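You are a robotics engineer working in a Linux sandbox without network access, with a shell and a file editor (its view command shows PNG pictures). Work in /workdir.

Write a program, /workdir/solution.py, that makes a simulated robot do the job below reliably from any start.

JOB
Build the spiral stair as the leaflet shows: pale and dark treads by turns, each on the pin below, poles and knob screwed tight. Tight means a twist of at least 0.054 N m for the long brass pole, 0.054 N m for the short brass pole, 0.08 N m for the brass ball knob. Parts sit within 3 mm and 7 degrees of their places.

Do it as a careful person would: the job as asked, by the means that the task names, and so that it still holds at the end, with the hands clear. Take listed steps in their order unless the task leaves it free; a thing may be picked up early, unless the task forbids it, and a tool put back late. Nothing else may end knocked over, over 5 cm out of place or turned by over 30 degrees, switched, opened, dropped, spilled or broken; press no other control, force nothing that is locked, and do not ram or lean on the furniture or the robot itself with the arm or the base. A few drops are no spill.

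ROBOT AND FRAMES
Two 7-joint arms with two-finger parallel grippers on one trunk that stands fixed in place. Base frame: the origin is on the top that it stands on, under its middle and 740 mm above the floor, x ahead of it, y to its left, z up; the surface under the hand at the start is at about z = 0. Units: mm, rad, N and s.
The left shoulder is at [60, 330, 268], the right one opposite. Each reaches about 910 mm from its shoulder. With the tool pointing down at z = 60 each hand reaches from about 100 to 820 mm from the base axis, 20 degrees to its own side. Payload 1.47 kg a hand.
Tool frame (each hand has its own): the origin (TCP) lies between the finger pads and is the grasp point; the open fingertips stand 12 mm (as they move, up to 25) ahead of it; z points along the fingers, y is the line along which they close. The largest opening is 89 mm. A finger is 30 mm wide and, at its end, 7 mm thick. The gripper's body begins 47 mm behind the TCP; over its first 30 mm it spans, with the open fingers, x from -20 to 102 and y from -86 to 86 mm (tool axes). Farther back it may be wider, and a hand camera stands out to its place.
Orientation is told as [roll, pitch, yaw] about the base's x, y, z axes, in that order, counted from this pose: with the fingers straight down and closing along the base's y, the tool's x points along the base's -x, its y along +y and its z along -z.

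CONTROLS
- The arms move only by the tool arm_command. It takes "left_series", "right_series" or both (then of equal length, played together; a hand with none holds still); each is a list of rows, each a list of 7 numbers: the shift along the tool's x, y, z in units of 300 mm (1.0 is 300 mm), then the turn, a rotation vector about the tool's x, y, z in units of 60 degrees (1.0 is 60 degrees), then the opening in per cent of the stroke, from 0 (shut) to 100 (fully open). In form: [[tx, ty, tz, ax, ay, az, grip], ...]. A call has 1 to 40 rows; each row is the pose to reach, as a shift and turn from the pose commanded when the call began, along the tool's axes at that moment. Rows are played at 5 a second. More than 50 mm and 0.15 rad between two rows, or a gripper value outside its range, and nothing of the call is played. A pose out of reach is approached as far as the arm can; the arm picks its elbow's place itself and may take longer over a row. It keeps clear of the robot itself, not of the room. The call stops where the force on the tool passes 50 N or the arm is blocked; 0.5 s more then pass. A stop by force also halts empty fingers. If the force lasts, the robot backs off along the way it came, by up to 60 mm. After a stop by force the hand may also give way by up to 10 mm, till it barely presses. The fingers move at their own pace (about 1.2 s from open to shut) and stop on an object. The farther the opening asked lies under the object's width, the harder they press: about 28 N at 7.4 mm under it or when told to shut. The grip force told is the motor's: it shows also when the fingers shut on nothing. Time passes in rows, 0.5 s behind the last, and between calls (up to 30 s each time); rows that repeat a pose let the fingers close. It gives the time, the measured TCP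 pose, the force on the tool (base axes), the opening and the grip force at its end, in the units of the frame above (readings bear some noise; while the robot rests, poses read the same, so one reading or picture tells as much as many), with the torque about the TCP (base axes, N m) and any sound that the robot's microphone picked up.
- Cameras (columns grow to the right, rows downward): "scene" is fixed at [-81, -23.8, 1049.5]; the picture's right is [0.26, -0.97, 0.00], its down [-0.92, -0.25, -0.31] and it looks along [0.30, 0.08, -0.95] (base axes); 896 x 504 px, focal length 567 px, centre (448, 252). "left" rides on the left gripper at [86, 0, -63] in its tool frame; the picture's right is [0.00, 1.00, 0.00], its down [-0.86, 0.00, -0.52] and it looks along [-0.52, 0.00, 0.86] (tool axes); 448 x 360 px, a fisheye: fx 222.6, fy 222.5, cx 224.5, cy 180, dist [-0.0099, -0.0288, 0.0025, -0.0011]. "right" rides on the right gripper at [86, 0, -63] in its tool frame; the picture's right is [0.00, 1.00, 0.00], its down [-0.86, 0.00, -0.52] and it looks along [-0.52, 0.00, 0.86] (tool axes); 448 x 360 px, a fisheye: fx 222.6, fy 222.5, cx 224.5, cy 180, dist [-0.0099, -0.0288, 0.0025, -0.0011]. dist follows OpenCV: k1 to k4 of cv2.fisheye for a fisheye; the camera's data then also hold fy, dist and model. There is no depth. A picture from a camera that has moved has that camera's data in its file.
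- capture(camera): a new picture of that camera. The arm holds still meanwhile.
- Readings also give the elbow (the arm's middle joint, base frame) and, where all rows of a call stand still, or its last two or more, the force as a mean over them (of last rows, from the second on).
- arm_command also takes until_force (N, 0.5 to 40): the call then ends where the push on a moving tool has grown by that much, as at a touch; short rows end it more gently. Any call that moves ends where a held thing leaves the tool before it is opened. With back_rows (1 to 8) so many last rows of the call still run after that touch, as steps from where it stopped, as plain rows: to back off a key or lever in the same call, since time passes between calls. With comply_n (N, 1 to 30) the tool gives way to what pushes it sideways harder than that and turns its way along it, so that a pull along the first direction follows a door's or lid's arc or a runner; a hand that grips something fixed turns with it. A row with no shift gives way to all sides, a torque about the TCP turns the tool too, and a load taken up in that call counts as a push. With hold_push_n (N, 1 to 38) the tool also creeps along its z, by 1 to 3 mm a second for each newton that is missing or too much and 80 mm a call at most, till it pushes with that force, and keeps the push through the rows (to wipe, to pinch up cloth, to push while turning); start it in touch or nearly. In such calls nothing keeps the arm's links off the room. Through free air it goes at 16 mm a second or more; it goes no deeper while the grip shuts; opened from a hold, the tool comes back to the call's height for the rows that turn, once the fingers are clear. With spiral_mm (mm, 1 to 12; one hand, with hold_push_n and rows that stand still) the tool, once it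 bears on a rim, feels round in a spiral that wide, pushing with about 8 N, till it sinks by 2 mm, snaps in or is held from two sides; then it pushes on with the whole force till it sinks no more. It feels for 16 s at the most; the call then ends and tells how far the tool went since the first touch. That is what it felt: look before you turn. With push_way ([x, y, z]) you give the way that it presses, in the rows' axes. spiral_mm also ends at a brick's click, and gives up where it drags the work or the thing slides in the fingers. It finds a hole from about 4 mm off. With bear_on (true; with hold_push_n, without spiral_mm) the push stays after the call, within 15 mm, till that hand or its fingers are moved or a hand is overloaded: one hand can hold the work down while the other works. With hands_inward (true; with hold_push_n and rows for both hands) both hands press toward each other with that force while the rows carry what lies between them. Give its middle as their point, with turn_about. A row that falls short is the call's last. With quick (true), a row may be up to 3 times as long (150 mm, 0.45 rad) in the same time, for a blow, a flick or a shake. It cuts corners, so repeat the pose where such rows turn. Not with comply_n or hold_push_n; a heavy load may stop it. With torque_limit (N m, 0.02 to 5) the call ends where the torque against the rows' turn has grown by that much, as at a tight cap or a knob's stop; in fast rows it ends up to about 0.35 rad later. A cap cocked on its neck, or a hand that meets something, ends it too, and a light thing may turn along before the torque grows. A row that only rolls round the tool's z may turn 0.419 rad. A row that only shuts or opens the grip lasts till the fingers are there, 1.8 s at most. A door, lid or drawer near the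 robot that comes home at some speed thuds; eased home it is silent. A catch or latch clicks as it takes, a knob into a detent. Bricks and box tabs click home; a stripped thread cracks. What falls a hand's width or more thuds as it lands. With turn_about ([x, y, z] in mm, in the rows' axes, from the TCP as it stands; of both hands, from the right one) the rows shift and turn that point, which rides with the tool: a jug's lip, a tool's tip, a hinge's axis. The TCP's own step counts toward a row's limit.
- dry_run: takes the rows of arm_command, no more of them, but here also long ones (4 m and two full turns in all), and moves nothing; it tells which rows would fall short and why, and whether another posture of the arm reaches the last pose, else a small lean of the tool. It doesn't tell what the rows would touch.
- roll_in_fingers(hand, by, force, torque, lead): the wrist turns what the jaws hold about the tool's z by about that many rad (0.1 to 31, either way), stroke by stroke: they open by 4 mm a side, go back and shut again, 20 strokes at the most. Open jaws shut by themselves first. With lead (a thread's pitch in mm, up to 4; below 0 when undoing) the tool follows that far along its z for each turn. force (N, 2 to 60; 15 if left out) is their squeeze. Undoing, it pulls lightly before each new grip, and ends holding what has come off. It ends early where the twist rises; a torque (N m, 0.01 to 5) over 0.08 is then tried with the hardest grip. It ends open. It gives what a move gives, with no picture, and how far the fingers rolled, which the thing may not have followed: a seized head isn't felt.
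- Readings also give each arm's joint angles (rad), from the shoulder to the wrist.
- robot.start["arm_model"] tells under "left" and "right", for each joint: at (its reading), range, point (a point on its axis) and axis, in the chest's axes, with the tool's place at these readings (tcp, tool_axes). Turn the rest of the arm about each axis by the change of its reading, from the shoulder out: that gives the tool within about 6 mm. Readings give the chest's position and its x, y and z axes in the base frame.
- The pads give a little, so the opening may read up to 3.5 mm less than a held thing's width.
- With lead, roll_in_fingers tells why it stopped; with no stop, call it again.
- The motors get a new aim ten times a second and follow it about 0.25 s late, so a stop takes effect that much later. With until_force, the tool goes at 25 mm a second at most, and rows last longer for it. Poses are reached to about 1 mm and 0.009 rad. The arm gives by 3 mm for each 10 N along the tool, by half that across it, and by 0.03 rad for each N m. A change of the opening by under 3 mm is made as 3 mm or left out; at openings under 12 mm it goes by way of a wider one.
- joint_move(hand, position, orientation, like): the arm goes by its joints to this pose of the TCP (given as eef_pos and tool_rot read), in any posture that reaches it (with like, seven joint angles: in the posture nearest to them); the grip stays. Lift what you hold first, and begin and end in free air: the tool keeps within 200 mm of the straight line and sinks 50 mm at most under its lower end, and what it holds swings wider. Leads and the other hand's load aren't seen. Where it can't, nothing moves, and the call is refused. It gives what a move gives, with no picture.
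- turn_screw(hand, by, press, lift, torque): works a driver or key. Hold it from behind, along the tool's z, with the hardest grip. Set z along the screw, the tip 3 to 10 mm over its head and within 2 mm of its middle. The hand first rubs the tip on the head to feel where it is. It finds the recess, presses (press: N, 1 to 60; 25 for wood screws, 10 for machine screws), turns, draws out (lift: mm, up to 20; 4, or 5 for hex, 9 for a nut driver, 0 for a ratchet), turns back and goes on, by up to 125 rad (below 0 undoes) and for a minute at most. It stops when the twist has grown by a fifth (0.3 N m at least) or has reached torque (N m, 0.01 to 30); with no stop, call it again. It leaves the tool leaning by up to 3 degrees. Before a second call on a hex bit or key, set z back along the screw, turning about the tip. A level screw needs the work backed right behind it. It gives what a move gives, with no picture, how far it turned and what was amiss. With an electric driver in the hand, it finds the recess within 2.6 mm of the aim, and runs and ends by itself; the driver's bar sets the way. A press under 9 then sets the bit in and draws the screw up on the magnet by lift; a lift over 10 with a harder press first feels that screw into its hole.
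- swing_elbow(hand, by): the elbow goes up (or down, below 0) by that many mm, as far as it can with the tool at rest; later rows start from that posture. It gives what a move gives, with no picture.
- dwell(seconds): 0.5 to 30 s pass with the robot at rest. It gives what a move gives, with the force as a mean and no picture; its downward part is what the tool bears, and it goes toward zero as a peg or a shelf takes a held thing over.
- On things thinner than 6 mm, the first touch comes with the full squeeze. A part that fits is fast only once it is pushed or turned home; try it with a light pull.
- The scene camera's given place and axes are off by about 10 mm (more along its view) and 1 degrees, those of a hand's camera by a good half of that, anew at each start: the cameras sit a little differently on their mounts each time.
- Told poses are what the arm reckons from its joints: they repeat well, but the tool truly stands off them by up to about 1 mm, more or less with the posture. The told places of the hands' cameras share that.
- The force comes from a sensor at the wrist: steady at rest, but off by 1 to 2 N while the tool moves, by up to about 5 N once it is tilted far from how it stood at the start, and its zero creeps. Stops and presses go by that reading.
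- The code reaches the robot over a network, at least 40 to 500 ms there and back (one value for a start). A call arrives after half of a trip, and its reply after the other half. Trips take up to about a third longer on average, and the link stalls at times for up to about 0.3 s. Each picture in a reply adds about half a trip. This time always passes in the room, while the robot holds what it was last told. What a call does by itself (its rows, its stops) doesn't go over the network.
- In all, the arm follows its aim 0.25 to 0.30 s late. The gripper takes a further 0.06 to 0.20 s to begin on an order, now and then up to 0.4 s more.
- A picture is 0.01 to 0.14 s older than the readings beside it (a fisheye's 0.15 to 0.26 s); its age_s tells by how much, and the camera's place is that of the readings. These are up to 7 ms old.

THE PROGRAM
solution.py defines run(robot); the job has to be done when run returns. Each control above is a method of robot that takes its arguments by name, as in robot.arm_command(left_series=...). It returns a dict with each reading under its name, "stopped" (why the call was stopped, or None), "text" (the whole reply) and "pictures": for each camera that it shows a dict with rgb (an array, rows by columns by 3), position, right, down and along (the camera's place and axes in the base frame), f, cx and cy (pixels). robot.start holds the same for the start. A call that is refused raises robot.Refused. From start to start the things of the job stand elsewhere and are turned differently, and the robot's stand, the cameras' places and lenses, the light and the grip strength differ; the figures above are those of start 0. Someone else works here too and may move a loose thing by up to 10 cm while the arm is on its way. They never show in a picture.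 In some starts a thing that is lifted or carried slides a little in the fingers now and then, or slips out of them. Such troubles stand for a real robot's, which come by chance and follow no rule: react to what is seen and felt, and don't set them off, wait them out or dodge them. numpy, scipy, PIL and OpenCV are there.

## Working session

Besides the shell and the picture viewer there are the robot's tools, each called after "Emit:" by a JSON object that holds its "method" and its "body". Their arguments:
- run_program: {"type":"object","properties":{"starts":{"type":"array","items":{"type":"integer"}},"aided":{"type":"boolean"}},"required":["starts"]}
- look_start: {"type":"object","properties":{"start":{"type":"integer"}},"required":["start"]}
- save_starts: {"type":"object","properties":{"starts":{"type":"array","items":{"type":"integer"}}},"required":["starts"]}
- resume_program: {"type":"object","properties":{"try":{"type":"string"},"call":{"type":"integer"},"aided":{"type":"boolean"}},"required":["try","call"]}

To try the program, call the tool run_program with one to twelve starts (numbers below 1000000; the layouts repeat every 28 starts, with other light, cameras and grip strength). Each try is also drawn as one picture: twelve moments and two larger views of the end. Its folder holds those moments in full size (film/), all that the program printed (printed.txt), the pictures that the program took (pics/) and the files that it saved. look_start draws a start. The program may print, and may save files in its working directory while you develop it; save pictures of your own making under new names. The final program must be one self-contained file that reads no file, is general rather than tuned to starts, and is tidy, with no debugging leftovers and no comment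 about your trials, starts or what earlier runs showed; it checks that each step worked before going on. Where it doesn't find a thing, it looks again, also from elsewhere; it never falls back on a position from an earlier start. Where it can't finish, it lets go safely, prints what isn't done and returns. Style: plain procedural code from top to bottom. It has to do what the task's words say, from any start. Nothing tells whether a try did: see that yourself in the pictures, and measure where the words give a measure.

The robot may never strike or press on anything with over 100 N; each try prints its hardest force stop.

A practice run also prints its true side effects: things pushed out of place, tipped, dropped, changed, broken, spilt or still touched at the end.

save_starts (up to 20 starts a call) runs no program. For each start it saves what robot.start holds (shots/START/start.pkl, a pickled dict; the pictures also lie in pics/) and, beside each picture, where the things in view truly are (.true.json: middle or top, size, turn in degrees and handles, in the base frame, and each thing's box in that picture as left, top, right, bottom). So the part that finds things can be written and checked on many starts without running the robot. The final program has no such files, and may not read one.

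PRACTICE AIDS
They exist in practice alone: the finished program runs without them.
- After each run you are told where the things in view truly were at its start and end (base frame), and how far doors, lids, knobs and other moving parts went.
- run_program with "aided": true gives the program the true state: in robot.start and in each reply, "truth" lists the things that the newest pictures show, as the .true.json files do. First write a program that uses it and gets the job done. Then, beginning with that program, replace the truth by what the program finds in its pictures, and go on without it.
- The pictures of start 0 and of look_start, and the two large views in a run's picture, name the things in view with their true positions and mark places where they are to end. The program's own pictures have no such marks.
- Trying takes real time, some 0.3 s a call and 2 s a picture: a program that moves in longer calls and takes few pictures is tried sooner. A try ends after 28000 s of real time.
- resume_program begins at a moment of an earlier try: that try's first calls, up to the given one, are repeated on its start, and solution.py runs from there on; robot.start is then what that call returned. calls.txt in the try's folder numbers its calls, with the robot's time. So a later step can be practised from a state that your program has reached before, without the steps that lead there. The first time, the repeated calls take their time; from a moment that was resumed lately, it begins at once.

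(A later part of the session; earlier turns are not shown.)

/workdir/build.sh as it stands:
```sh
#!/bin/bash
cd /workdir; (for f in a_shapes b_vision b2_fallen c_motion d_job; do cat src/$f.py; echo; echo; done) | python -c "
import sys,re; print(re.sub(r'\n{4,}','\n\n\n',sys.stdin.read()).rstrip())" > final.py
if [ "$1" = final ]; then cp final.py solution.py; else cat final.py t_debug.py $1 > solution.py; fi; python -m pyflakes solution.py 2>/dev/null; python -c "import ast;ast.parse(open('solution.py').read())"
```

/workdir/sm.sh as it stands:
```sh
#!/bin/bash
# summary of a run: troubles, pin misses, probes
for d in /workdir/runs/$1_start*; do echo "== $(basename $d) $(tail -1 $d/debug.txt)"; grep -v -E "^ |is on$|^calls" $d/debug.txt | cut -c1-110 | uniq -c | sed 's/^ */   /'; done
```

```bash
cd /workdir && ./build.sh && wc -l solution.py
```

```text
1889 solution.py
```

Emit:
{"method": "run_program", "body": {"starts": [112,119,123,124,125,126,127,128,129,130,131,132], "aided": true}}

```text
start 112: the program ran to its end; ended at 1660 s after 721 calls; force stops 0; side effects: none; picture: runs/039_start112/film.png
truly, at the start (base frame, mm): pale maple tread middle [206.0, -242.0, 42.0], turned 114.0 degrees; dark walnut tread middle [172.0, 109.0, 32.0], turned -132.0 degrees; pale maple tread middle [361.0, -122.0, 42.0], turned -15.0 degrees; dark walnut tread middle [458.0, 249.0, 42.0], turned -130.0 degrees; pale maple tread middle [459.0, 124.0, 42.0], turned -74.0 degrees; dark walnut tread middle [171.0, -36.0, 34.0], turned 62.0 degrees; pale maple tread middle [256.0, 278.0, 42.0], turned -15.0 degrees; dark walnut tread middle [337.0, -240.0, 42.0], turned -6.0 degrees; pale maple tread middle [466.0, -122.0, 42.0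], turned -15.0 degrees; dark walnut tread middle [345.0, 296.0, 42.0], turned 88.0 degrees; pale maple tread middle [351.0, 179.0, 42.0], turned -152.0 degrees; railed landing middle [471.0, -233.0, 45.0], turned -143.0 degrees; long brass pole middle [438.0, 365.0, 74.0], turned 90.0 degrees; short brass pole middle [382.0, 365.0, 58.0], turned 90.0 degrees; brass ball knob middle [308.0, 386.0, 21.0], turned -80.0 degrees; stair leaflet middle [641.0, -7.0, 133.0], turned -91.0 degrees
truly, at the end (base frame, mm): pale maple tread middle [352.0, 38.0, 206.0], turned 2.0 degrees; dark walnut tread middle [340.0, 49.0, 223.0], turned 32.0 degrees; pale maple tread middle [297.0, 37.0, 71.0], turned 120.0 degrees; dark walnut tread middle [309.0, -7.0, 122.0], turned -148.0 degrees; pale maple tread middle [297.0, 5.0, 105.0], turned -179.0 degrees; dark walnut tread middle [341.0, -6.0, 156.0], turned -88.0 degrees; pale maple tread middle [324.0, 53.0, 240.0], turned 62.0 degrees; dark walnut tread middle [357.0, 22.0, 189.0], turned -28.0 degrees; pale maple tread middle [325.0, -11.0, 139.0], turned -118.0 degrees; dark walnut tread middle [293.0, 21.0, 88.0], turned 151.0 degrees; pale maple tread middle [352.0, 6.0, 172.0], turned -58.0 degrees; railed landing middle [295.0, 49.0, 259.0], turned 92.0 degrees; short brass pole middle [324.0, 21.0, 206.0], turned 87.0 degrees; brass ball knob middle [324.0, 21.0, 261.0], turned 165.0 degrees; teal t-shirt middle [304.0, 545.0, 34.0], its own corners (two of the hem, then the upper outer ends) [[373.0, 545.0, 2.0], [316.0, 545.0, 1.0], [275.0, 639.0, 1.0], [363.0, 463.0, 5.0]], the middle of its top edge [213.0, 550.0, 2.0], 21% lying open; yellow duster middle [384.0, -495.0, 16.0], its own corners [[398.0, -523.0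, 1.0], [309.0, -489.0, 1.0], [391.0, -546.0, 21.0], [520.0, -530.0, 1.0]], 28% lying open
END calls 721 real 1474 left 0

start 119: the program ran to its end; ended at 1744 s after 676 calls; force stops 0; side effects: none; picture: runs/039_start119/film.png
truly, at the start (base frame, mm): pale maple tread middle [231.0, -290.0, 42.0], turned 107.0 degrees; dark walnut tread middle [256.0, 128.0, 42.0], turned -15.0 degrees; pale maple tread middle [361.0, -172.0, 42.0], turned -15.0 degrees; dark walnut tread middle [487.0, 251.0, 42.0], turned -94.0 degrees; pale maple tread middle [465.0, 58.0, 42.0], turned 13.0 degrees; dark walnut tread middle [156.0, -108.0, 32.0], turned 69.0 degrees; pale maple tread middle [249.0, 256.0, 42.0], turned 67.0 degrees; dark walnut tread middle [361.0, -272.0, 42.0], turned -15.0 degrees; pale maple tread middle [466.0, -172.0, 42.0], turned -15.0 degrees; dark walnut tread middle [389.0, 266.0, 42.0], turned -179.0 degrees; pale maple tread middle [361.0, 128.0, 42.0], turned -15.0 degrees; railed landing middle [474.0, -273.0, 45.0], turned -35.0 degrees; long brass pole middle [438.0, 315.0, 74.0], turned 90.0 degrees; short brass pole middle [382.0, 315.0, 58.0], turned 90.0 degrees; brass ball knob middle [272.0, 343.0, 21.0], turned -53.0 degrees; slate plinth middle [325.0, -30.0, 29.0], turned -90.0 degrees
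truly, at the end (base frame, mm): pale maple tread middle [324.0, 4.0, 240.0], turned 62.0 degrees; dark walnut tread middle [293.0, -28.0, 88.0], turned 150.0 degrees; pale maple tread middle [326.0, -60.0, 139.0], turned -118.0 degrees; dark walnut tread middle [357.0, -28.0, 189.0], turned -28.0 degrees; pale maple tread middle [298.0, -12.0, 71.0], turned 120.0 degrees; dark walnut tread middle [310.0, -56.0, 122.0], turned -148.0 degrees; pale maple tread middle [353.0, -12.0, 206.0], turned 2.0 degrees; dark walnut tread middle [342.0, -56.0, 156.0], turned -88.0 degrees; pale maple tread middle [353.0, -44.0, 172.0], turned -58.0 degrees; dark walnut tread middle [341.0, 0.0, 223.0], turned 32.0 degrees; pale maple tread middle [298.0, -44.0, 105.0], turned -179.0 degrees; railed landing middle [295.0, -1.0, 259.0], turned 93.0 degrees; short brass pole middle [325.0, -29.0, 206.0], turned 91.0 degrees; brass ball knob middle [325.0, -28.0, 261.0], turned -174.0 degrees; teal t-shirt middle [303.0, 495.0, 34.0], its own corners (two of the hem, then the upper outer ends) [[372.0, 495.0, 2.0], [316.0, 495.0, 1.0], [275.0, 589.0, 1.0], [362.0, 413.0, 5.0]], the middle of its top edge [212.0, 500.0, 2.0], 21% lying open; yellow duster middle [384.0, -545.0, 16.0], its own corners [[398.0, -572.0, 1.0], [309.0, -539.0, 1.0], [392.0, -596.0, 21.0], [520.0, -580.0, 1.0]], 28% lying open
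END calls 676 real 1586 left 0

start 123: the program ran to its end; ended at 1575 s after 666 calls; force stops 0; side effects: none; picture: runs/039_start123/film.png
truly, at the start (base frame, mm): pale maple tread middle [196.0, -281.0, 42.0], turned -42.0 degrees; dark walnut tread middle [206.0, 128.0, 42.0], turned -15.0 degrees; pale maple tread middle [311.0, -172.0, 42.0], turned -15.0 degrees; dark walnut tread middle [416.0, 228.0, 42.0], turned -15.0 degrees; pale maple tread middle [421.0, 5.0, 42.0], turned 129.0 degrees; dark walnut tread middle [107.0, -168.0, 32.0], turned -13.0 degrees; pale maple tread middle [206.0, 228.0, 42.0], turned -15.0 degrees; dark walnut tread middle [311.0, -272.0, 42.0], turned -15.0 degrees; pale maple tread middle [412.0, -160.0, 42.0], turned 97.0 degrees; dark walnut tread middle [311.0, 228.0, 42.0], turned -15.0 degrees; pale maple tread middle [353.0, 112.0, 42.0], turned 30.0 degrees; railed landing middle [394.0, -384.0, 45.0], turned 140.0 degrees; long brass pole middle [388.0, 315.0, 74.0], turned 90.0 degrees; short brass pole middle [332.0, 315.0, 58.0], turned 90.0 degrees; brass ball knob middle [274.0, 313.0, 21.0], turned 23.0 degrees; stair leaflet middle [594.0, -25.0, 133.0], turned -90.0 degrees
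truly, at the end (base frame, mm): pale maple tread middle [302.0, -12.0, 206.0], turned 3.0 degrees; dark walnut tread middle [243.0, -30.0, 88.0], turned 151.0 degrees; pale maple tread middle [247.0, -14.0, 71.0], turned 120.0 degrees; dark walnut tread middle [306.0, -28.0, 189.0], turned -27.0 degrees; pale maple tread middle [303.0, -45.0, 172.0], turned -57.0 degrees; dark walnut tread middle [259.0, -57.0, 122.0], turned -148.0 degrees; pale maple tread middle [274.0, 3.0, 240.0], turned 64.0 degrees; dark walnut tread middle [289.0, -1.0, 223.0], turned 33.0 degrees; pale maple tread middle [275.0, -61.0, 139.0], turned -117.0 degrees; dark walnut tread middle [291.0, -57.0, 156.0], turned -87.0 degrees; pale maple tread middle [247.0, -46.0, 105.0], turned -178.0 degrees; railed landing middle [244.0, -3.0, 259.0], turned 94.0 degrees; short brass pole middle [274.0, -30.0, 206.0], turned 87.0 degrees; brass ball knob middle [274.0, -30.0, 261.0], turned -177.0 degrees; teal t-shirt middle [254.0, 495.0, 34.0], its own corners (two of the hem, then the upper outer ends) [[323.0, 495.0, 2.0], [266.0, 495.0, 1.0], [225.0, 589.0, 1.0], [313.0, 413.0, 5.0]], the middle of its top edge [163.0, 500.0, 2.0], 21% lying open; yellow duster middle [334.0, -545.0, 16.0], its own corners [[348.0, -573.0, 1.0], [259.0, -539.0, 1.0], [341.0, -596.0, 21.0], [470.0, -580.0, 1.0]], 28% lying open
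END calls 666 real 1458 left 0

start 124: the program ran to its end; ended at 1773 s after 803 calls; force stops 0; side effects: none; picture: runs/039_start124/film.png
truly, at the start (base frame, mm): pale maple tread middle [227.0, -333.0, 42.0], turned 23.0 degrees; dark walnut tread middle [256.0, 78.0, 42.0], turned -15.0 degrees; pale maple tread middle [361.0, -222.0, 42.0], turned -15.0 degrees; dark walnut tread middle [466.0, 178.0, 42.0], turned -15.0 degrees; pale maple tread middle [472.0, 2.0, 42.0], turned 146.0 degrees; dark walnut tread middle [252.0, -217.0, 42.0], turned -165.0 degrees; pale maple tread middle [256.0, 178.0, 42.0], turned -15.0 degrees; dark walnut tread middle [361.0, -322.0, 42.0], turned -15.0 degrees; pale maple tread middle [465.0, -132.0, 42.0], turned -122.0 degrees; dark walnut tread middle [361.0, 178.0, 42.0], turned -15.0 degrees; pale maple tread middle [361.0, 78.0, 42.0], turned -15.0 degrees; railed landing middle [471.0, -381.0, 45.0], turned 158.0 degrees; long brass pole middle [438.0, 265.0, 74.0], turned 90.0 degrees; short brass pole middle [382.0, 265.0, 58.0], turned 90.0 degrees; brass ball knob middle [342.0, 251.0, 21.0], turned 111.0 degrees; slate plinth middle [325.0, -80.0, 29.0], turned -90.0 degrees
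truly, at the end (base frame, mm): pale maple tread middle [325.0, -47.0, 240.0], turned 62.0 degrees; dark walnut tread middle [293.0, -79.0, 88.0], turned 150.0 degrees; pale maple tread middle [353.0, -95.0, 172.0], turned -58.0 degrees; dark walnut tread middle [357.0, -79.0, 189.0], turned -28.0 degrees; pale maple tread middle [353.0, -63.0, 206.0], turned 2.0 degrees; dark walnut tread middle [310.0, -107.0, 122.0], turned -149.0 degrees; pale maple tread middle [326.0, -111.0, 139.0], turned -118.0 degrees; dark walnut tread middle [341.0, -51.0, 223.0], turned 32.0 degrees; pale maple tread middle [298.0, -63.0, 71.0], turned 120.0 degrees; dark walnut tread middle [342.0, -107.0, 156.0], turned -88.0 degrees; pale maple tread middle [298.0, -96.0, 105.0], turned -179.0 degrees; railed landing middle [295.0, -52.0, 259.0], turned 93.0 degrees; short brass pole middle [325.0, -80.0, 206.0], turned 84.0 degrees; brass ball knob middle [325.0, -80.0, 261.0], turned -169.0 degrees; teal t-shirt middle [304.0, 445.0, 34.0], its own corners (two of the hem, then the upper outer ends) [[373.0, 445.0, 2.0], [316.0, 445.0, 1.0], [275.0, 539.0, 1.0], [363.0, 363.0, 5.0]], the middle of its top edge [213.0, 450.0, 2.0], 21% lying open; yellow duster middle [384.0, -595.0, 16.0], its own corners [[398.0, -623.0, 1.0], [309.0, -589.0, 1.0], [391.0, -646.0, 21.0], [520.0, -630.0, 1.0]], 28% lying open
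END calls 803 real 1608 left 0

start 125: the program ran to its end; ended at 1784 s after 804 calls; force stops 0; side effects: none; picture: runs/039_start125/film.png
truly, at the start (base frame, mm): pale maple tread middle [180.0, -282.0, 42.0], turned -135.0 degrees; dark walnut tread middle [117.0, 54.0, 37.0], turned -79.0 degrees; pale maple tread middle [311.0, -172.0, 42.0], turned -15.0 degrees; dark walnut tread middle [416.0, 228.0, 42.0], turned -15.0 degrees; pale maple tread middle [419.0, 115.0, 42.0], turned 99.0 degrees; dark walnut tread middle [114.0, -132.0, 38.0], turned -45.0 degrees; pale maple tread middle [224.0, 166.0, 42.0], turned -88.0 degrees; dark walnut tread middle [311.0, -272.0, 42.0], turned -15.0 degrees; pale maple tread middle [416.0, -172.0, 42.0], turned -15.0 degrees; dark walnut tread middle [311.0, 228.0, 42.0], turned -15.0 degrees; pale maple tread middle [311.0, 128.0, 42.0], turned -15.0 degrees; railed landing middle [424.0, -273.0, 45.0], turned -35.0 degrees; long brass pole middle [388.0, 315.0, 74.0], turned 90.0 degrees; short brass pole middle [332.0, 315.0, 58.0], turned 90.0 degrees; brass ball knob middle [211.0, 346.0, 21.0], turned -138.0 degrees; stair leaflet middle [589.0, -30.0, 133.0], turned -90.0 degrees
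truly, at the end (base frame, mm): pale maple tread middle [304.0, -44.0, 172.0], turned -58.0 degrees; dark walnut tread middle [292.0, -56.0, 156.0], turned -88.0 degrees; pale maple tread middle [248.0, -13.0, 71.0], turned 120.0 degrees; dark walnut tread middle [260.0, -57.0, 122.0], turned -148.0 degrees; pale maple tread middle [276.0, -61.0, 139.0], turned -118.0 degrees; dark walnut tread middle [307.0, -28.0, 189.0], turned -28.0 degrees; pale maple tread middle [274.0, 3.0, 240.0], turned 63.0 degrees; dark walnut tread middle [291.0, -1.0, 223.0], turned 32.0 degrees; pale maple tread middle [248.0, -45.0, 105.0], turned -179.0 degrees; dark walnut tread middle [244.0, -29.0, 88.0], turned 150.0 degrees; pale maple tread middle [303.0, -13.0, 206.0], turned 2.0 degrees; railed landing middle [245.0, -2.0, 259.0], turned 93.0 degrees; short brass pole middle [275.0, -29.0, 206.0], turned 90.0 degrees; brass ball knob middle [275.0, -29.0, 261.0], turned 164.0 degrees; teal t-shirt middle [253.0, 495.0, 34.0], its own corners (two of the hem, then the upper outer ends) [[322.0, 495.0, 2.0], [266.0, 495.0, 1.0], [225.0, 589.0, 1.0], [312.0, 413.0, 5.0]], the middle of its top edge [162.0, 500.0, 2.0], 21% lying open; yellow duster middle [334.0, -545.0, 16.0], its own corners [[348.0, -572.0, 1.0], [259.0, -539.0, 1.0], [342.0, -596.0, 21.0], [470.0, -580.0, 1.0]], 28% lying open
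END calls 804 real 1662 left 0

start 126: the program ran to its end; ended at 1852 s after 810 calls; force stops 0; side effects: none; picture: runs/039_start126/film.png
truly, at the start (base frame, mm): pale maple tread middle [256.0, -322.0, 42.0], turned -15.0 degrees; dark walnut tread middle [256.0, 78.0, 42.0], turned -15.0 degrees; pale maple tread middle [361.0, -222.0, 42.0], turned -15.0 degrees; dark walnut tread middle [466.0, 178.0, 42.0], turned -15.0 degrees; pale maple tread middle [467.0, 52.0, 42.0], turned -154.0 degrees; dark walnut tread middle [256.0, -222.0, 42.0], turned -15.0 degrees; pale maple tread middle [256.0, 178.0, 42.0], turned -15.0 degrees; dark walnut tread middle [361.0, -322.0, 42.0], turned -15.0 degrees; pale maple tread middle [488.0, -119.0, 42.0], turned -107.0 degrees; dark walnut tread middle [367.0, 162.0, 42.0], turned 0.0 degrees; pale maple tread middle [361.0, 78.0, 42.0], turned -15.0 degrees; railed landing middle [478.0, -335.0, 45.0], turned -2.0 degrees; long brass pole middle [438.0, 265.0, 74.0], turned 90.0 degrees; short brass pole middle [382.0, 265.0, 58.0], turned 90.0 degrees; brass ball knob middle [337.0, 309.0, 21.0], turned 118.0 degrees; slate plinth middle [325.0, -80.0, 29.0], turned -90.0 degrees
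truly, at the end (base frame, mm): pale maple tread middle [324.0, -47.0, 240.0], turned 63.0 degrees; dark walnut tread middle [293.0, -80.0, 88.0], turned 151.0 degrees; pale maple tread middle [352.0, -63.0, 206.0], turned 2.0 degrees; dark walnut tread middle [342.0, -106.0, 156.0], turned -87.0 degrees; pale maple tread middle [326.0, -111.0, 139.0], turned -118.0 degrees; dark walnut tread middle [357.0, -79.0, 189.0], turned -28.0 degrees; pale maple tread middle [353.0, -95.0, 172.0], turned -57.0 degrees; dark walnut tread middle [340.0, -51.0, 223.0], turned 33.0 degrees; pale maple tread middle [297.0, -64.0, 71.0], turned 120.0 degrees; dark walnut tread middle [309.0, -107.0, 122.0], turned -148.0 degrees; pale maple tread middle [297.0, -96.0, 105.0], turned -178.0 degrees; railed landing middle [294.0, -52.0, 259.0], turned 93.0 degrees; short brass pole middle [325.0, -80.0, 206.0], turned 81.0 degrees; brass ball knob middle [325.0, -80.0, 261.0], turned -172.0 degrees; teal t-shirt middle [304.0, 445.0, 34.0], its own corners (two of the hem, then the upper outer ends) [[373.0, 445.0, 2.0], [316.0, 445.0, 1.0], [275.0, 539.0, 1.0], [363.0, 363.0, 5.0]], the middle of its top edge [213.0, 450.0, 2.0], 21% lying open; yellow duster middle [384.0, -595.0, 16.0], its own corners [[398.0, -623.0, 1.0], [309.0, -589.0, 1.0], [391.0, -646.0, 21.0], [520.0, -630.0, 1.0]], 28% lying open
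END calls 810 real 1686 left 0

start 127: the program ran to its end; ended at 1872 s after 802 calls; force stops 0; side effects: none; picture: runs/039_start127/film.png
truly, at the start (base frame, mm): pale maple tread middle [151.0, -215.0, 34.0], turned 28.0 degrees; dark walnut tread middle [260.0, 170.0, 42.0], turned 107.0 degrees; pale maple tread middle [361.0, -122.0, 42.0], turned -15.0 degrees; dark walnut tread middle [466.0, 278.0, 42.0], turned -15.0 degrees; pale maple tread middle [465.0, 102.0, 42.0], turned 110.0 degrees; dark walnut tread middle [202.0, -117.0, 42.0], turned 80.0 degrees; pale maple tread middle [256.0, 278.0, 42.0], turned -15.0 degrees; dark walnut tread middle [337.0, -231.0, 42.0], turned 148.0 degrees; pale maple tread middle [466.0, -122.0, 42.0], turned -15.0 degrees; dark walnut tread middle [361.0, 278.0, 42.0], turned -15.0 degrees; pale maple tread middle [361.0, 178.0, 42.0], turned -15.0 degrees; railed landing middle [478.0, -268.0, 45.0], turned 26.0 degrees; long brass pole middle [438.0, 365.0, 74.0], turned 90.0 degrees; short brass pole middle [382.0, 365.0, 58.0], turned 90.0 degrees; brass ball knob middle [290.0, 365.0, 26.0], turned 90.0 degrees; stair leaflet middle [639.0, 21.0, 133.0], turned -92.0 degrees
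truly, at the end (base frame, mm): pale maple tread middle [322.0, 54.0, 240.0], turned 64.0 degrees; dark walnut tread middle [341.0, -6.0, 156.0], turned -87.0 degrees; pale maple tread middle [352.0, 6.0, 172.0], turned -57.0 degrees; dark walnut tread middle [338.0, 50.0, 223.0], turned 33.0 degrees; pale maple tread middle [296.0, 5.0, 105.0], turned -178.0 degrees; dark walnut tread middle [292.0, 21.0, 88.0], turned 151.0 degrees; pale maple tread middle [351.0, 39.0, 206.0], turned 3.0 degrees; dark walnut tread middle [308.0, -6.0, 122.0], turned -148.0 degrees; pale maple tread middle [325.0, -10.0, 139.0], turned -117.0 degrees; dark walnut tread middle [355.0, 23.0, 189.0], turned -27.0 degrees; pale maple tread middle [296.0, 37.0, 71.0], turned 121.0 degrees; railed landing middle [293.0, 48.0, 259.0], turned 94.0 degrees; short brass pole middle [324.0, 21.0, 206.0], turned 85.0 degrees; brass ball knob middle [324.0, 21.0, 261.0], turned 80.0 degrees; teal t-shirt middle [303.0, 545.0, 34.0], its own corners (two of the hem, then the upper outer ends) [[372.0, 545.0, 2.0], [316.0, 545.0, 1.0], [275.0, 639.0, 1.0], [362.0, 463.0, 5.0]], the middle of its top edge [212.0, 550.0, 2.0], 21% lying open; yellow duster middle [384.0, -495.0, 16.0], its own corners [[398.0, -522.0, 1.0], [309.0, -489.0, 1.0], [392.0, -546.0, 21.0], [520.0, -530.0, 1.0]], 28% lying open
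END calls 802 real 1624 left 0

start 128: the program ran to its end; ended at 1443 s after 634 calls; force stops 0; side effects: none; picture: runs/039_start128/film.png
truly, at the start (base frame, mm): pale maple tread middle [187.0, -332.0, 40.0], turned -101.0 degrees; dark walnut tread middle [256.0, 78.0, 42.0], turned -15.0 degrees; pale maple tread middle [361.0, -222.0, 42.0], turned -15.0 degrees; dark walnut tread middle [466.0, 178.0, 42.0], turned -15.0 degrees; pale maple tread middle [466.0, 78.0, 42.0], turned -15.0 degrees; dark walnut tread middle [176.0, -196.0, 39.0], turned -9.0 degrees; pale maple tread middle [256.0, 178.0, 42.0], turned -15.0 degrees; dark walnut tread middle [361.0, -322.0, 42.0], turned -15.0 degrees; pale maple tread middle [466.0, -222.0, 42.0], turned -15.0 degrees; dark walnut tread middle [361.0, 178.0, 42.0], turned -15.0 degrees; pale maple tread middle [363.0, 57.0, 42.0], turned -96.0 degrees; railed landing middle [511.0, -415.0, 45.0], turned -20.0 degrees; long brass pole middle [438.0, 265.0, 74.0], turned 90.0 degrees; short brass pole middle [382.0, 265.0, 58.0], turned 90.0 degrees; brass ball knob middle [266.0, 300.0, 21.0], turned -87.0 degrees; slate plinth middle [325.0, -80.0, 29.0], turned -90.0 degrees
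truly, at the end (base frame, mm): pale maple tread middle [324.0, -48.0, 240.0], turned 63.0 degrees; dark walnut tread middle [293.0, -80.0, 88.0], turned 150.0 degrees; pale maple tread middle [297.0, -64.0, 71.0], turned 120.0 degrees; dark walnut tread middle [340.0, -51.0, 223.0], turned 33.0 degrees; pale maple tread middle [353.0, -95.0, 172.0], turned -58.0 degrees; dark walnut tread middle [309.0, -108.0, 122.0], turned -148.0 degrees; pale maple tread middle [352.0, -63.0, 206.0], turned 3.0 degrees; dark walnut tread middle [341.0, -107.0, 156.0], turned -88.0 degrees; pale maple tread middle [325.0, -112.0, 139.0], turned -118.0 degrees; dark walnut tread middle [357.0, -79.0, 189.0], turned -28.0 degrees; pale maple tread middle [297.0, -96.0, 105.0], turned -179.0 degrees; railed landing middle [294.0, -53.0, 259.0], turned 93.0 degrees; short brass pole middle [324.0, -80.0, 206.0], turned 91.0 degrees; brass ball knob middle [324.0, -80.0, 261.0], turned -174.0 degrees; teal t-shirt middle [304.0, 445.0, 34.0], its own corners (two of the hem, then the upper outer ends) [[373.0, 445.0, 2.0], [316.0, 445.0, 1.0], [275.0, 539.0, 1.0], [363.0, 363.0, 5.0]], the middle of its top edge [213.0, 450.0, 2.0], 21% lying open; yellow duster middle [384.0, -595.0, 16.0], its own corners [[398.0, -623.0, 1.0], [309.0, -589.0, 1.0], [391.0, -646.0, 21.0], [520.0, -630.0, 1.0]], 28% lying open
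END calls 634 real 1376 left 0

start 129: the program ran to its end; ended at 1550 s after 611 calls; force stops 0; side effects: none; picture: runs/039_start129/film.png
truly, at the start (base frame, mm): pale maple tread middle [247.0, -344.0, 42.0], turned 173.0 degrees; dark walnut tread middle [256.0, 78.0, 42.0], turned -15.0 degrees; pale maple tread middle [361.0, -222.0, 42.0], turned -15.0 degrees; dark walnut tread middle [466.0, 178.0, 42.0], turned -15.0 degrees; pale maple tread middle [472.0, 47.0, 42.0], turned -93.0 degrees; dark walnut tread middle [152.0, -220.0, 32.0], turned 84.0 degrees; pale maple tread middle [256.0, 178.0, 42.0], turned -15.0 degrees; dark walnut tread middle [361.0, -322.0, 42.0], turned -15.0 degrees; pale maple tread middle [473.0, -217.0, 42.0], turned 171.0 degrees; dark walnut tread middle [361.0, 178.0, 42.0], turned -15.0 degrees; pale maple tread middle [361.0, 78.0, 42.0], turned -15.0 degrees; railed landing middle [508.0, -411.0, 45.0], turned -163.0 degrees; long brass pole middle [438.0, 265.0, 74.0], turned 90.0 degrees; short brass pole middle [382.0, 265.0, 58.0], turned 90.0 degrees; brass ball knob middle [295.0, 338.0, 16.0], turned 86.0 degrees; slate plinth middle [325.0, -80.0, 29.0], turned -90.0 degrees
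truly, at the end (base frame, mm): pale maple tread middle [352.0, -96.0, 172.0], turned -59.0 degrees; dark walnut tread middle [293.0, -80.0, 88.0], turned 150.0 degrees; pale maple tread middle [297.0, -64.0, 71.0], turned 120.0 degrees; dark walnut tread middle [340.0, -52.0, 223.0], turned 32.0 degrees; pale maple tread middle [325.0, -112.0, 139.0], turned -119.0 degrees; dark walnut tread middle [309.0, -108.0, 122.0], turned -149.0 degrees; pale maple tread middle [352.0, -64.0, 206.0], turned 1.0 degrees; dark walnut tread middle [341.0, -108.0, 156.0], turned -89.0 degrees; pale maple tread middle [324.0, -48.0, 240.0], turned 62.0 degrees; dark walnut tread middle [357.0, -80.0, 189.0], turned -29.0 degrees; pale maple tread middle [297.0, -96.0, 105.0], turned -179.0 degrees; railed landing middle [295.0, -52.0, 259.0], turned 92.0 degrees; short brass pole middle [324.0, -80.0, 206.0], turned 86.0 degrees; brass ball knob middle [324.0, -80.0, 261.0], turned 86.0 degrees; teal t-shirt middle [304.0, 445.0, 34.0], its own corners (two of the hem, then the upper outer ends) [[373.0, 445.0, 2.0], [316.0, 445.0, 1.0], [275.0, 539.0, 1.0], [363.0, 363.0, 5.0]], the middle of its top edge [213.0, 450.0, 2.0], 21% lying open; yellow duster middle [384.0, -595.0, 16.0], its own corners [[398.0, -623.0, 1.0], [309.0, -589.0, 1.0], [391.0, -646.0, 21.0], [520.0, -630.0, 1.0]], 28% lying open
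END calls 611 real 1472 left 0

start 130: the program ran to its end; ended at 2185 s after 953 calls; force stops 0; side effects: none; picture: runs/039_start130/film.png
truly, at the start (base frame, mm): pale maple tread middle [159.0, -231.0, 32.0], turned 179.0 degrees; dark walnut tread middle [256.0, 178.0, 42.0], turned -15.0 degrees; pale maple tread middle [361.0, -122.0, 42.0], turned -15.0 degrees; dark walnut tread middle [466.0, 278.0, 42.0], turned -15.0 degrees; pale maple tread middle [479.0, 179.0, 42.0], turned 5.0 degrees; dark walnut tread middle [171.0, -118.0, 38.0], turned -47.0 degrees; pale maple tread middle [256.0, 278.0, 42.0], turned -15.0 degrees; dark walnut tread middle [361.0, -222.0, 42.0], turned -15.0 degrees; pale maple tread middle [470.0, -149.0, 42.0], turned -146.0 degrees; dark walnut tread middle [361.0, 278.0, 42.0], turned -15.0 degrees; pale maple tread middle [361.0, 178.0, 42.0], turned -15.0 degrees; railed landing middle [282.0, -330.0, 45.0], turned 179.0 degrees; long brass pole middle [438.0, 365.0, 74.0], turned 90.0 degrees; short brass pole middle [382.0, 365.0, 58.0], turned 90.0 degrees; brass ball knob middle [320.0, 416.0, 21.0], turned 27.0 degrees; stair leaflet middle [639.0, 20.0, 133.0], turned -90.0 degrees
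truly, at the end (base frame, mm): pale maple tread middle [324.0, 53.0, 240.0], turned 63.0 degrees; dark walnut tread middle [293.0, 20.0, 88.0], turned 150.0 degrees; pale maple tread middle [297.0, 36.0, 71.0], turned 120.0 degrees; dark walnut tread middle [340.0, 49.0, 223.0], turned 32.0 degrees; pale maple tread middle [325.0, -12.0, 139.0], turned -118.0 degrees; dark walnut tread middle [341.0, -7.0, 156.0], turned -88.0 degrees; pale maple tread middle [352.0, 37.0, 206.0], turned 2.0 degrees; dark walnut tread middle [309.0, -7.0, 122.0], turned -148.0 degrees; pale maple tread middle [352.0, 5.0, 173.0], turned -58.0 degrees; dark walnut tread middle [357.0, 21.0, 189.0], turned -28.0 degrees; pale maple tread middle [297.0, 4.0, 105.0], turned -179.0 degrees; railed landing middle [295.0, 48.0, 259.0], turned 92.0 degrees; short brass pole middle [325.0, 20.0, 206.0], turned 90.0 degrees; brass ball knob middle [325.0, 20.0, 261.0], turned -167.0 degrees; teal t-shirt middle [304.0, 545.0, 34.0], its own corners (two of the hem, then the upper outer ends) [[373.0, 545.0, 2.0], [316.0, 545.0, 1.0], [275.0, 639.0, 1.0], [363.0, 463.0, 5.0]], the middle of its top edge [213.0, 550.0, 2.0], 21% lying open; yellow duster middle [384.0, -495.0, 16.0], its own corners [[398.0, -523.0, 1.0], [309.0, -489.0, 1.0], [391.0, -546.0, 21.0], [520.0, -530.0, 1.0]], 28% lying open
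END calls 953 real 1905 left 0

start 131: the program ran to its end; ended at 1574 s after 632 calls; force stops 0; side effects: none; picture: runs/039_start131/film.png
truly, at the start (base frame, mm): pale maple tread middle [168.0, -243.0, 38.0], turned -18.0 degrees; dark walnut tread middle [256.0, 178.0, 42.0], turned -15.0 degrees; pale maple tread middle [361.0, -122.0, 42.0], turned -15.0 degrees; dark walnut tread middle [466.0, 278.0, 42.0], turned -15.0 degrees; pale maple tread middle [466.0, 178.0, 42.0], turned -15.0 degrees; dark walnut tread middle [174.0, -63.0, 38.0], turned 108.0 degrees; pale maple tread middle [256.0, 278.0, 42.0], turned -15.0 degrees; dark walnut tread middle [361.0, -222.0, 42.0], turned -15.0 degrees; pale maple tread middle [463.0, -107.0, 42.0], turned -122.0 degrees; dark walnut tread middle [361.0, 278.0, 42.0], turned -15.0 degrees; pale maple tread middle [361.0, 178.0, 42.0], turned -15.0 degrees; railed landing middle [476.0, -268.0, 45.0], turned 94.0 degrees; long brass pole middle [438.0, 365.0, 74.0], turned 90.0 degrees; short brass pole middle [382.0, 365.0, 58.0], turned 90.0 degrees; brass ball knob middle [337.0, 407.0, 21.0], turned -171.0 degrees; teal t-shirt middle [303.0, 545.0, 34.0], its own corners (two of the hem, then the upper outer ends) [[372.0, 545.0, 2.0], [316.0, 545.0, 1.0], [275.0, 639.0, 1.0], [362.0, 463.0, 5.0]], the middle of its top edge [212.0, 550.0, 2.0], 21% lying open
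truly, at the end (base frame, mm): pale maple tread middle [324.0, 53.0, 240.0], turned 62.0 degrees; dark walnut tread middle [309.0, -7.0, 122.0], turned -148.0 degrees; pale maple tread middle [297.0, 37.0, 71.0], turned 120.0 degrees; dark walnut tread middle [340.0, 49.0, 223.0], turned 32.0 degrees; pale maple tread middle [352.0, 5.0, 173.0], turned -58.0 degrees; dark walnut tread middle [292.0, 21.0, 88.0], turned 150.0 degrees; pale maple tread middle [352.0, 37.0, 206.0], turned 2.0 degrees; dark walnut tread middle [341.0, -7.0, 156.0], turned -88.0 degrees; pale maple tread middle [297.0, 5.0, 105.0], turned -179.0 degrees; dark walnut tread middle [356.0, 21.0, 189.0], turned -28.0 degrees; pale maple tread middle [325.0, -11.0, 139.0], turned -118.0 degrees; railed landing middle [294.0, 48.0, 259.0], turned 93.0 degrees; short brass pole middle [324.0, 20.0, 206.0], turned 87.0 degrees; brass ball knob middle [324.0, 21.0, 261.0], turned 169.0 degrees; teal t-shirt middle [303.0, 545.0, 34.0], its own corners (two of the hem, then the upper outer ends) [[372.0, 545.0, 2.0], [316.0, 545.0, 1.0], [275.0, 639.0, 1.0], [362.0, 463.0, 5.0]], the middle of its top edge [212.0, 550.0, 2.0], 21% lying open; yellow duster middle [384.0, -495.0, 16.0], its own corners [[398.0, -522.0, 1.0], [309.0, -489.0, 1.0], [392.0, -546.0, 21.0], [520.0, -530.0, 1.0]], 28% lying open
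END calls 632 real 1453 left 0

start 132: the program ran to its end; ended at 1465 s after 597 calls; force stops 0; side effects: none; picture: runs/039_start132/film.png
truly, at the start (base frame, mm): pale maple tread middle [175.0, -218.0, 38.0], turned -68.0 degrees; dark walnut tread middle [256.0, 178.0, 42.0], turned -15.0 degrees; pale maple tread middle [361.0, -122.0, 42.0], turned -15.0 degrees; dark walnut tread middle [461.0, 281.0, 42.0], turned 82.0 degrees; pale maple tread middle [498.0, 148.0, 42.0], turned -97.0 degrees; dark walnut tread middle [182.0, -32.0, 38.0], turned 80.0 degrees; pale maple tread middle [256.0, 278.0, 42.0], turned -15.0 degrees; dark walnut tread middle [361.0, -222.0, 42.0], turned -15.0 degrees; pale maple tread middle [466.0, -122.0, 42.0], turned -15.0 degrees; dark walnut tread middle [361.0, 278.0, 42.0], turned -15.0 degrees; pale maple tread middle [361.0, 178.0, 42.0], turned -15.0 degrees; railed landing middle [470.0, -288.0, 45.0], turned 170.0 degrees; long brass pole middle [438.0, 365.0, 74.0], turned 90.0 degrees; short brass pole middle [382.0, 365.0, 58.0], turned 90.0 degrees; brass ball knob middle [322.0, 377.0, 21.0], turned -48.0 degrees; teal t-shirt middle [303.0, 545.0, 34.0], its own corners (two of the hem, then the upper outer ends) [[372.0, 545.0, 2.0], [316.0, 545.0, 1.0], [275.0, 639.0, 1.0], [362.0, 463.0, 5.0]], the middle of its top edge [212.0, 550.0, 2.0], 21% lying open
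truly, at the end (base frame, mm): pale maple tread middle [323.0, 52.0, 240.0], turned 62.0 degrees; dark walnut tread middle [308.0, -8.0, 122.0], turned -148.0 degrees; pale maple tread middle [296.0, 36.0, 71.0], turned 120.0 degrees; dark walnut tread middle [340.0, -7.0, 156.0], turned -88.0 degrees; pale maple tread middle [352.0, 4.0, 172.0], turned -58.0 degrees; dark walnut tread middle [292.0, 20.0, 88.0], turned 150.0 degrees; pale maple tread middle [351.0, 36.0, 206.0], turned 2.0 degrees; dark walnut tread middle [356.0, 20.0, 189.0], turned -28.0 degrees; pale maple tread middle [296.0, 4.0, 105.0], turned -179.0 degrees; dark walnut tread middle [339.0, 48.0, 223.0], turned 32.0 degrees; pale maple tread middle [324.0, -12.0, 139.0], turned -118.0 degrees; railed landing middle [294.0, 48.0, 259.0], turned 92.0 degrees; short brass pole middle [324.0, 20.0, 206.0], turned 90.0 degrees; brass ball knob middle [324.0, 20.0, 261.0], turned -172.0 degrees; teal t-shirt middle [303.0, 545.0, 34.0], its own corners (two of the hem, then the upper outer ends) [[372.0, 545.0, 2.0], [316.0, 545.0, 1.0], [275.0, 639.0, 1.0], [362.0, 463.0, 5.0]], the middle of its top edge [212.0, 550.0, 2.0], 21% lying open; yellow duster middle [384.0, -495.0, 16.0], its own corners [[398.0, -522.0, 1.0], [309.0, -489.0, 1.0], [392.0, -546.0, 21.0], [520.0, -530.0, 1.0]], 28% lying open
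END calls 597 real 1388 left 0
```

```bash
cd /workdir && ./sm.sh 039; grep -h roll_in runs/039_start12[389]/debug.txt | cut -c1-420
```

```text
== 039_start112 calls 721 real 1474 robot 1659.5
   1 tread 6: it does not go on; lining it up again
   1 tread 8: it is no longer where it was
== 039_start119 calls 676 real 1586 robot 1744.3
   1 tread 4: it is no longer where it was
== 039_start123 calls 666 real 1458 robot 1575.0
== 039_start124 calls 803 real 1608 robot 1772.7
   1 tread 6: it is no longer where it was
   1 landing: the landing slipped out of the fingers
== 039_start125 calls 804 real 1662 robot 1783.7
   1 tread 5: the tread slipped out of the fingers
   1 tread 10: the tread slipped out of the fingers
== 039_start126 calls 810 real 1686 robot 1851.9
   1 tread 6: it does not go on; lining it up again
   1 tread 9: the tread slipped out of the fingers
   1 tread 11: the tread slipped out of the fingers
== 039_start127 calls 802 real 1624 robot 1872.3
   1 tread 2: the tread slipped out of the fingers
   1 tread 3: it is no longer where it was
   3 tread 3: the tread slipped out of the fingers
== 039_start128 calls 634 real 1375 robot 1442.5
   1 tread 6: it is no longer where it was
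== 039_start129 calls 611 real 1472 robot 1549.7
== 039_start130 calls 953 real 1905 robot 2185.1
   1 tread 4: the tread slipped out of the fingers
   1 tread 5: it is no longer where it was
   1 landing: the landing slipped out of the fingers
== 039_start131 calls 632 real 1453 robot 1574.0
== 039_start132 calls 597 real 1388 robot 1465.1
    78 roll_in_fingers ['time: 222.6', 'fingers rolled: 1.885', 'strokes: 3', 'stopped: the twist at the wrist rose to the torque asked for'] [274.1, -29.7, 149.2] [278.9, -428.2, 249.8]
    364 roll_in_fingers ['time: 842.6', 'fingers rolled: 1.885', 'strokes: 3', 'stopped: the twist at the wrist rose to the torque asked for'] [274.2, -31.2, 234.7] [279.4, -428.1, 249.9]
    662 roll_in_fingers ['time: 1568.5', 'fingers rolled: 5.498', 'strokes: 4', 'stopped: the twist at the wrist rose to the torque asked for'] [274.3, -30.0, 279.8] [278.9, -428.1, 250.1]
    73 roll_in_fingers ['time: 211.3', 'fingers rolled: 2.321', 'strokes: 3', 'stopped: the twist at the wrist rose to the torque asked for'] [325.0, -79.2, 148.0] [330.6, -480.1, 249.6]
    390 roll_in_fingers ['time: 844.8', 'fingers rolled: 1.902', 'strokes: 3', 'stopped: the twist at the wrist rose to the torque asked for'] [324.6, -79.2, 234.6] [331.2, -480.1, 250.0]
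    630 roll_in_fingers ['time: 1436.1', 'fingers rolled: 5.585', 'strokes: 4', 'stopped: the twist at the wrist rose to the torque asked for'] [324.8, -79.9, 278.2] [331.0, -480.2, 249.8]
    76 roll_in_fingers ['time: 236.0', 'fingers rolled: 2.147', 'strokes: 3', 'stopped: the twist at the wrist rose to the torque asked for'] [324.5, -79.6, 148.4] [331.9, -479.9, 249.8]
    377 roll_in_fingers ['time: 919.2', 'fingers rolled: 2.129', 'strokes: 3', 'stopped: the twist at the wrist rose to the torque asked for'] [324.7, -79.0, 235.8] [331.3, -479.6, 250.2]
    607 roll_in_fingers ['time: 1542.2', 'fingers rolled: 4.154', 'strokes: 4', 'stopped: the twist at the wrist rose to the torque asked for'] [324.6, -79.8, 277.8] [331.8, -479.6, 249.6]
```

View /workdir/runs/039_start130/film.png

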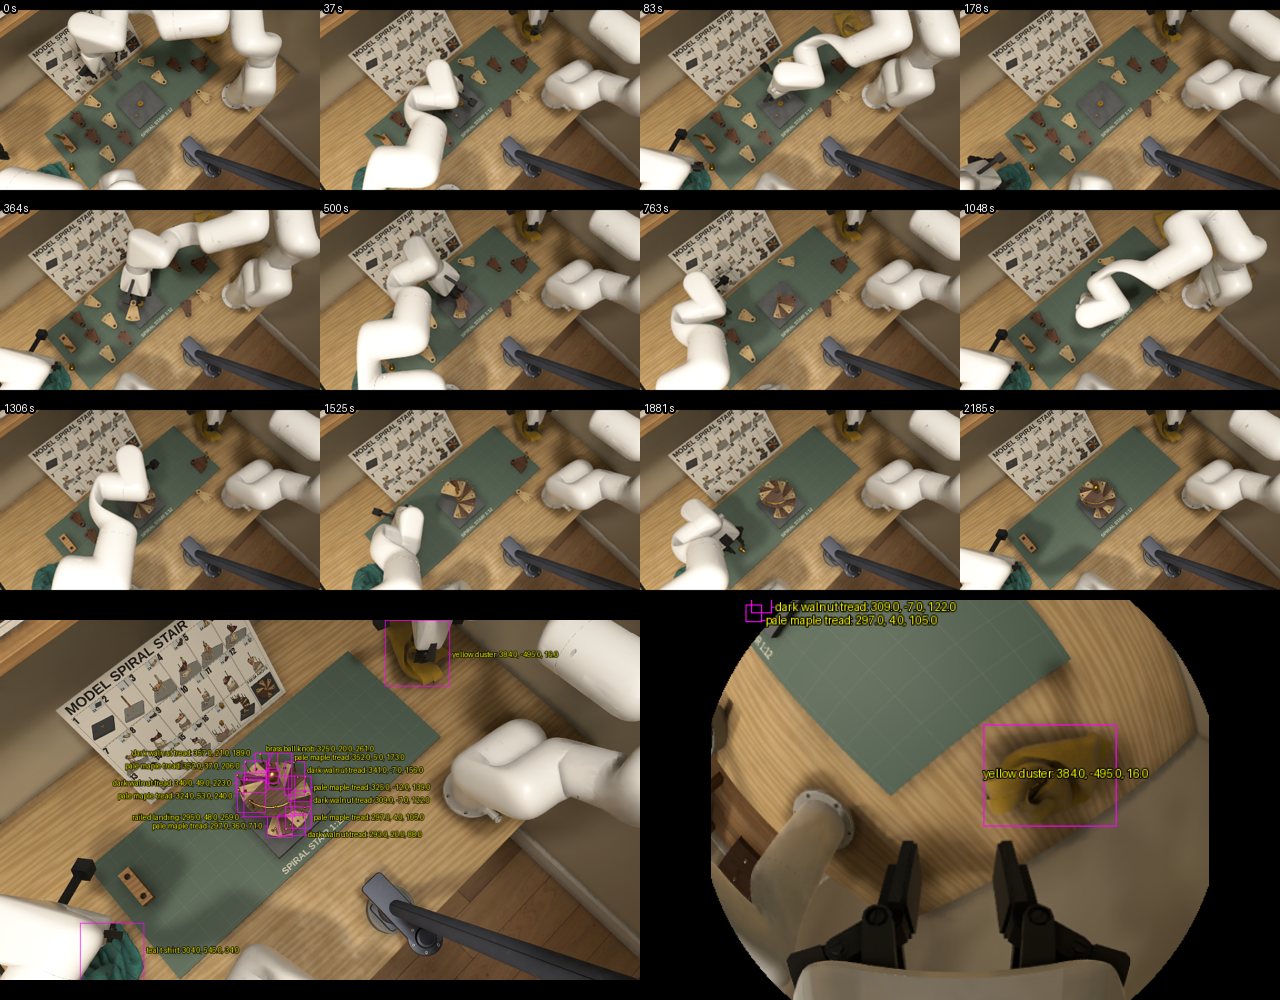

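```bash
cd /workdir && awk '/tread 1 is on/,/tread 3 is on/' runs/039_start127/debug.txt | cut -c1-260
```

```text
tread 1 is on
  [123] choose tread 2: [282.2, 149.0, 10.3] y107.4 l0.6 0.1s left y-120 l28 w24
    132 arm_command ['time: 346.0', 'stopped in row 5 (left hand): the held thing left the tool; the commanded pose is now the measured one'] [296.1, 145.7, 112.7] [330.3, -379.6, 249.9]
tread 2: the tread slipped out of the fingers
  [169] take_stock True 9v 12s stair [324.0, 20.2, 10.0] y0.4 l0.0 tre0.91P tre0.84D tre0.81D tre0.79D tre0.78D tre0.78P tre0.78P tre0.74D tre0.70P lan0.69 tre0.67P sho0.53 kno0.79
  [169] choose tread 2: [211.3, -146.8, 7.6] y79.6 l0.7 0.2s right y-120 l28 w24
  [177] pick_up [212.3, -147.5, 9.5] y80.1 l0.5 q0.78 w23.6
  [181] see_load q0.84/0.84 d[0.9, -0.6, -0.3] r[0.2, -0.0, -0.1] w23.6
  [181] line_up stair [325.6, 20.5, 10.0] y0.5 l0.0 axis [325.4, 19.7, 56.0] tool [338.5, 28.0, 85.7] y30.3 l152.0
  [185] feel True off [-1.0, -0.1, 6.3] F[-0.8, 0.7, -1.2] w23.6
  [188] feel True off [1.4, 0.3, 8.8] F[0.4, 0.5, 0.4] w23.6
  [191] feel True off [-1.2, -0.5, 6.9] F[0.0, 0.5, 0.4] w23.6
  [194] feel True off [0.2, 0.0, 7.4] F[-0.4, 0.0, 0.3] w23.6
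  [197] feel False off [-0.1, -0.1, 0.1] F[0.2, 1.2, -0.5] w23.6
  [199] see_load q0.60/0.74 d[-0.7, 0.0, 0.3] r[0.4, -3.5, 0.0] w23.6
  [199] turn_to_pin 1.96 q0.87 below y120.8 z94.2
  [201] feel True off [0.4, 0.5, 3.4] F[0.4, 0.8, 0.0] w23.6
  [202] see_load q0.76/0.77 d[-0.1, 0.1, 0.6] r[-0.6, 1.9, 0.1] w23.6
  [202] turn_to_pin -0.29 q0.89 below y121.4 z86.1
  [205] check_seated q0.67 d[-0.5, -0.3, -2.0] r[-1.1, -0.5, 0.8]
tread 2 is on
  [205] choose tread 3: [330.2, -130.0, 10.1] y-14.7 l1.0 0.2s right y-165 l28 w24
tread 3: it is no longer where it was
  [249] take_stock True 9v 15s stair [323.7, 20.9, 10.0] y1.1 l0.0 tre0.94P tre0.86P tre0.84D tre0.82P tre0.80D tre0.78P tre0.77D lan0.73 tre0.72D tre0.71P sho0.53 kno0.75
  [249] choose tread 3: [489.9, 82.1, 7.4] y110.9 l0.8 0.2s left y-165 l28 w24
  [260] pick_up [487.5, 82.5, 8.8] y110.4 l0.9 q0.88 w23.9
    261 arm_command ['time: 586.0', 'heard: thud', 'stopped in row 4 (left hand): the held thing left the tool; the commanded pose is now the measured one'] [496.2, 69.4, 207.4] [330.2, -379.8, 249.9]
    SOUND 261 arm_command ['heard: thud']
tread 3: the tread slipped out of the fingers
  [300] take_stock True 9v 13s stair [323.8, 21.2, 10.0] y1.6 l0.0 tre0.88P tre0.83P tre0.82P tre0.82D tre0.79D tre0.77D tre0.76D lan0.69 tre0.69P tre0.66P sho0.54 kno0.76
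  [300] choose tread 3: [496.1, 73.5, 8.8] y115.9 l0.8 0.3s left y150 l28 w24
    313 arm_command ['time: 682.7', 'stopped in row 6 (left hand): the held thing left the tool; the commanded pose is now the measured one'] [494.3, 57.9, 114.5] [330.3, -379.7, 249.8]
tread 3: the tread slipped out of the fingers
  [353] take_stock True 9v 14s stair [323.8, 21.0, 10.0] y1.6 l0.0 tre0.91P tre0.87P tre0.83D tre0.82P tre0.79D tre0.77D tre0.76D lan0.69 tre0.68P tre0.66P sho0.53 kno0.77
  [353] choose tread 3: [495.3, 72.5, 9.0] y114.2 l0.7 0.1s right y150 l28 w24
  [361] pick_up [496.1, 71.4, 9.3] y114.0 l0.3 q0.89 w23.6
    362 arm_command ['time: 773.9', 'heard: thud', 'stopped in row 4 (right hand): the held thing left the tool; the commanded pose is now the measured one'] [330.4, 420.0, 249.8] [494.0, 55.9, 207.0]
    SOUND 362 arm_command ['heard: thud']
tread 3: the tread slipped out of the fingers
  [401] take_stock True 9v 13s stair [323.8, 20.9, 10.0] y1.4 l0.0 tre0.90P tre0.86P tre0.82P tre0.81D tre0.78D tre0.77D tre0.76D lan0.68 tre0.68P tre0.66P sho0.53 kno0.78
  [401] choose tread 3: [494.7, 70.8, 9.6] y111.9 l0.5 0.1s right y165 l28 w24
  [409] pick_up [495.8, 69.6, 9.2] y111.8 l0.5 q0.92 w23.9
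  [414] see_load q0.84/0.84 d[0.3, -0.7, -0.6] r[-0.3, -0.7, -0.5] w23.9
  [414] line_up stair [325.1, 19.6, 10.0] y0.3 l0.0 axis [324.8, 19.5, 73.0] tool [340.1, 16.5, 102.4] y-15.1 l151.4
  [418] feel False off [-0.3, -0.2, 0.0] F[0.3, 0.8, -0.5] w23.9
  [420] see_load q0.83/0.83 d[0.0, -0.4, 0.0] r[0.0, 0.3, 0.2] w23.9
  [420] turn_to_pin 1.67 q0.80 below y152.3 z110.0
  [422] feel True off [0.4, 0.1, 3.2] F[0.3, 0.7, -0.5] w23.9
  [423] see_load q0.82/0.82 d[0.4, 0.3, 0.3] r[0.2, 0.5, -0.0] w23.9
  [423] turn_to_pin 0.22 q0.80 below y151.6 z102.6
  [426] check_seated q0.80 d[-0.0, 0.3, 0.3] r[1.4, 1.5, 2.0]
tread 3 is on
```

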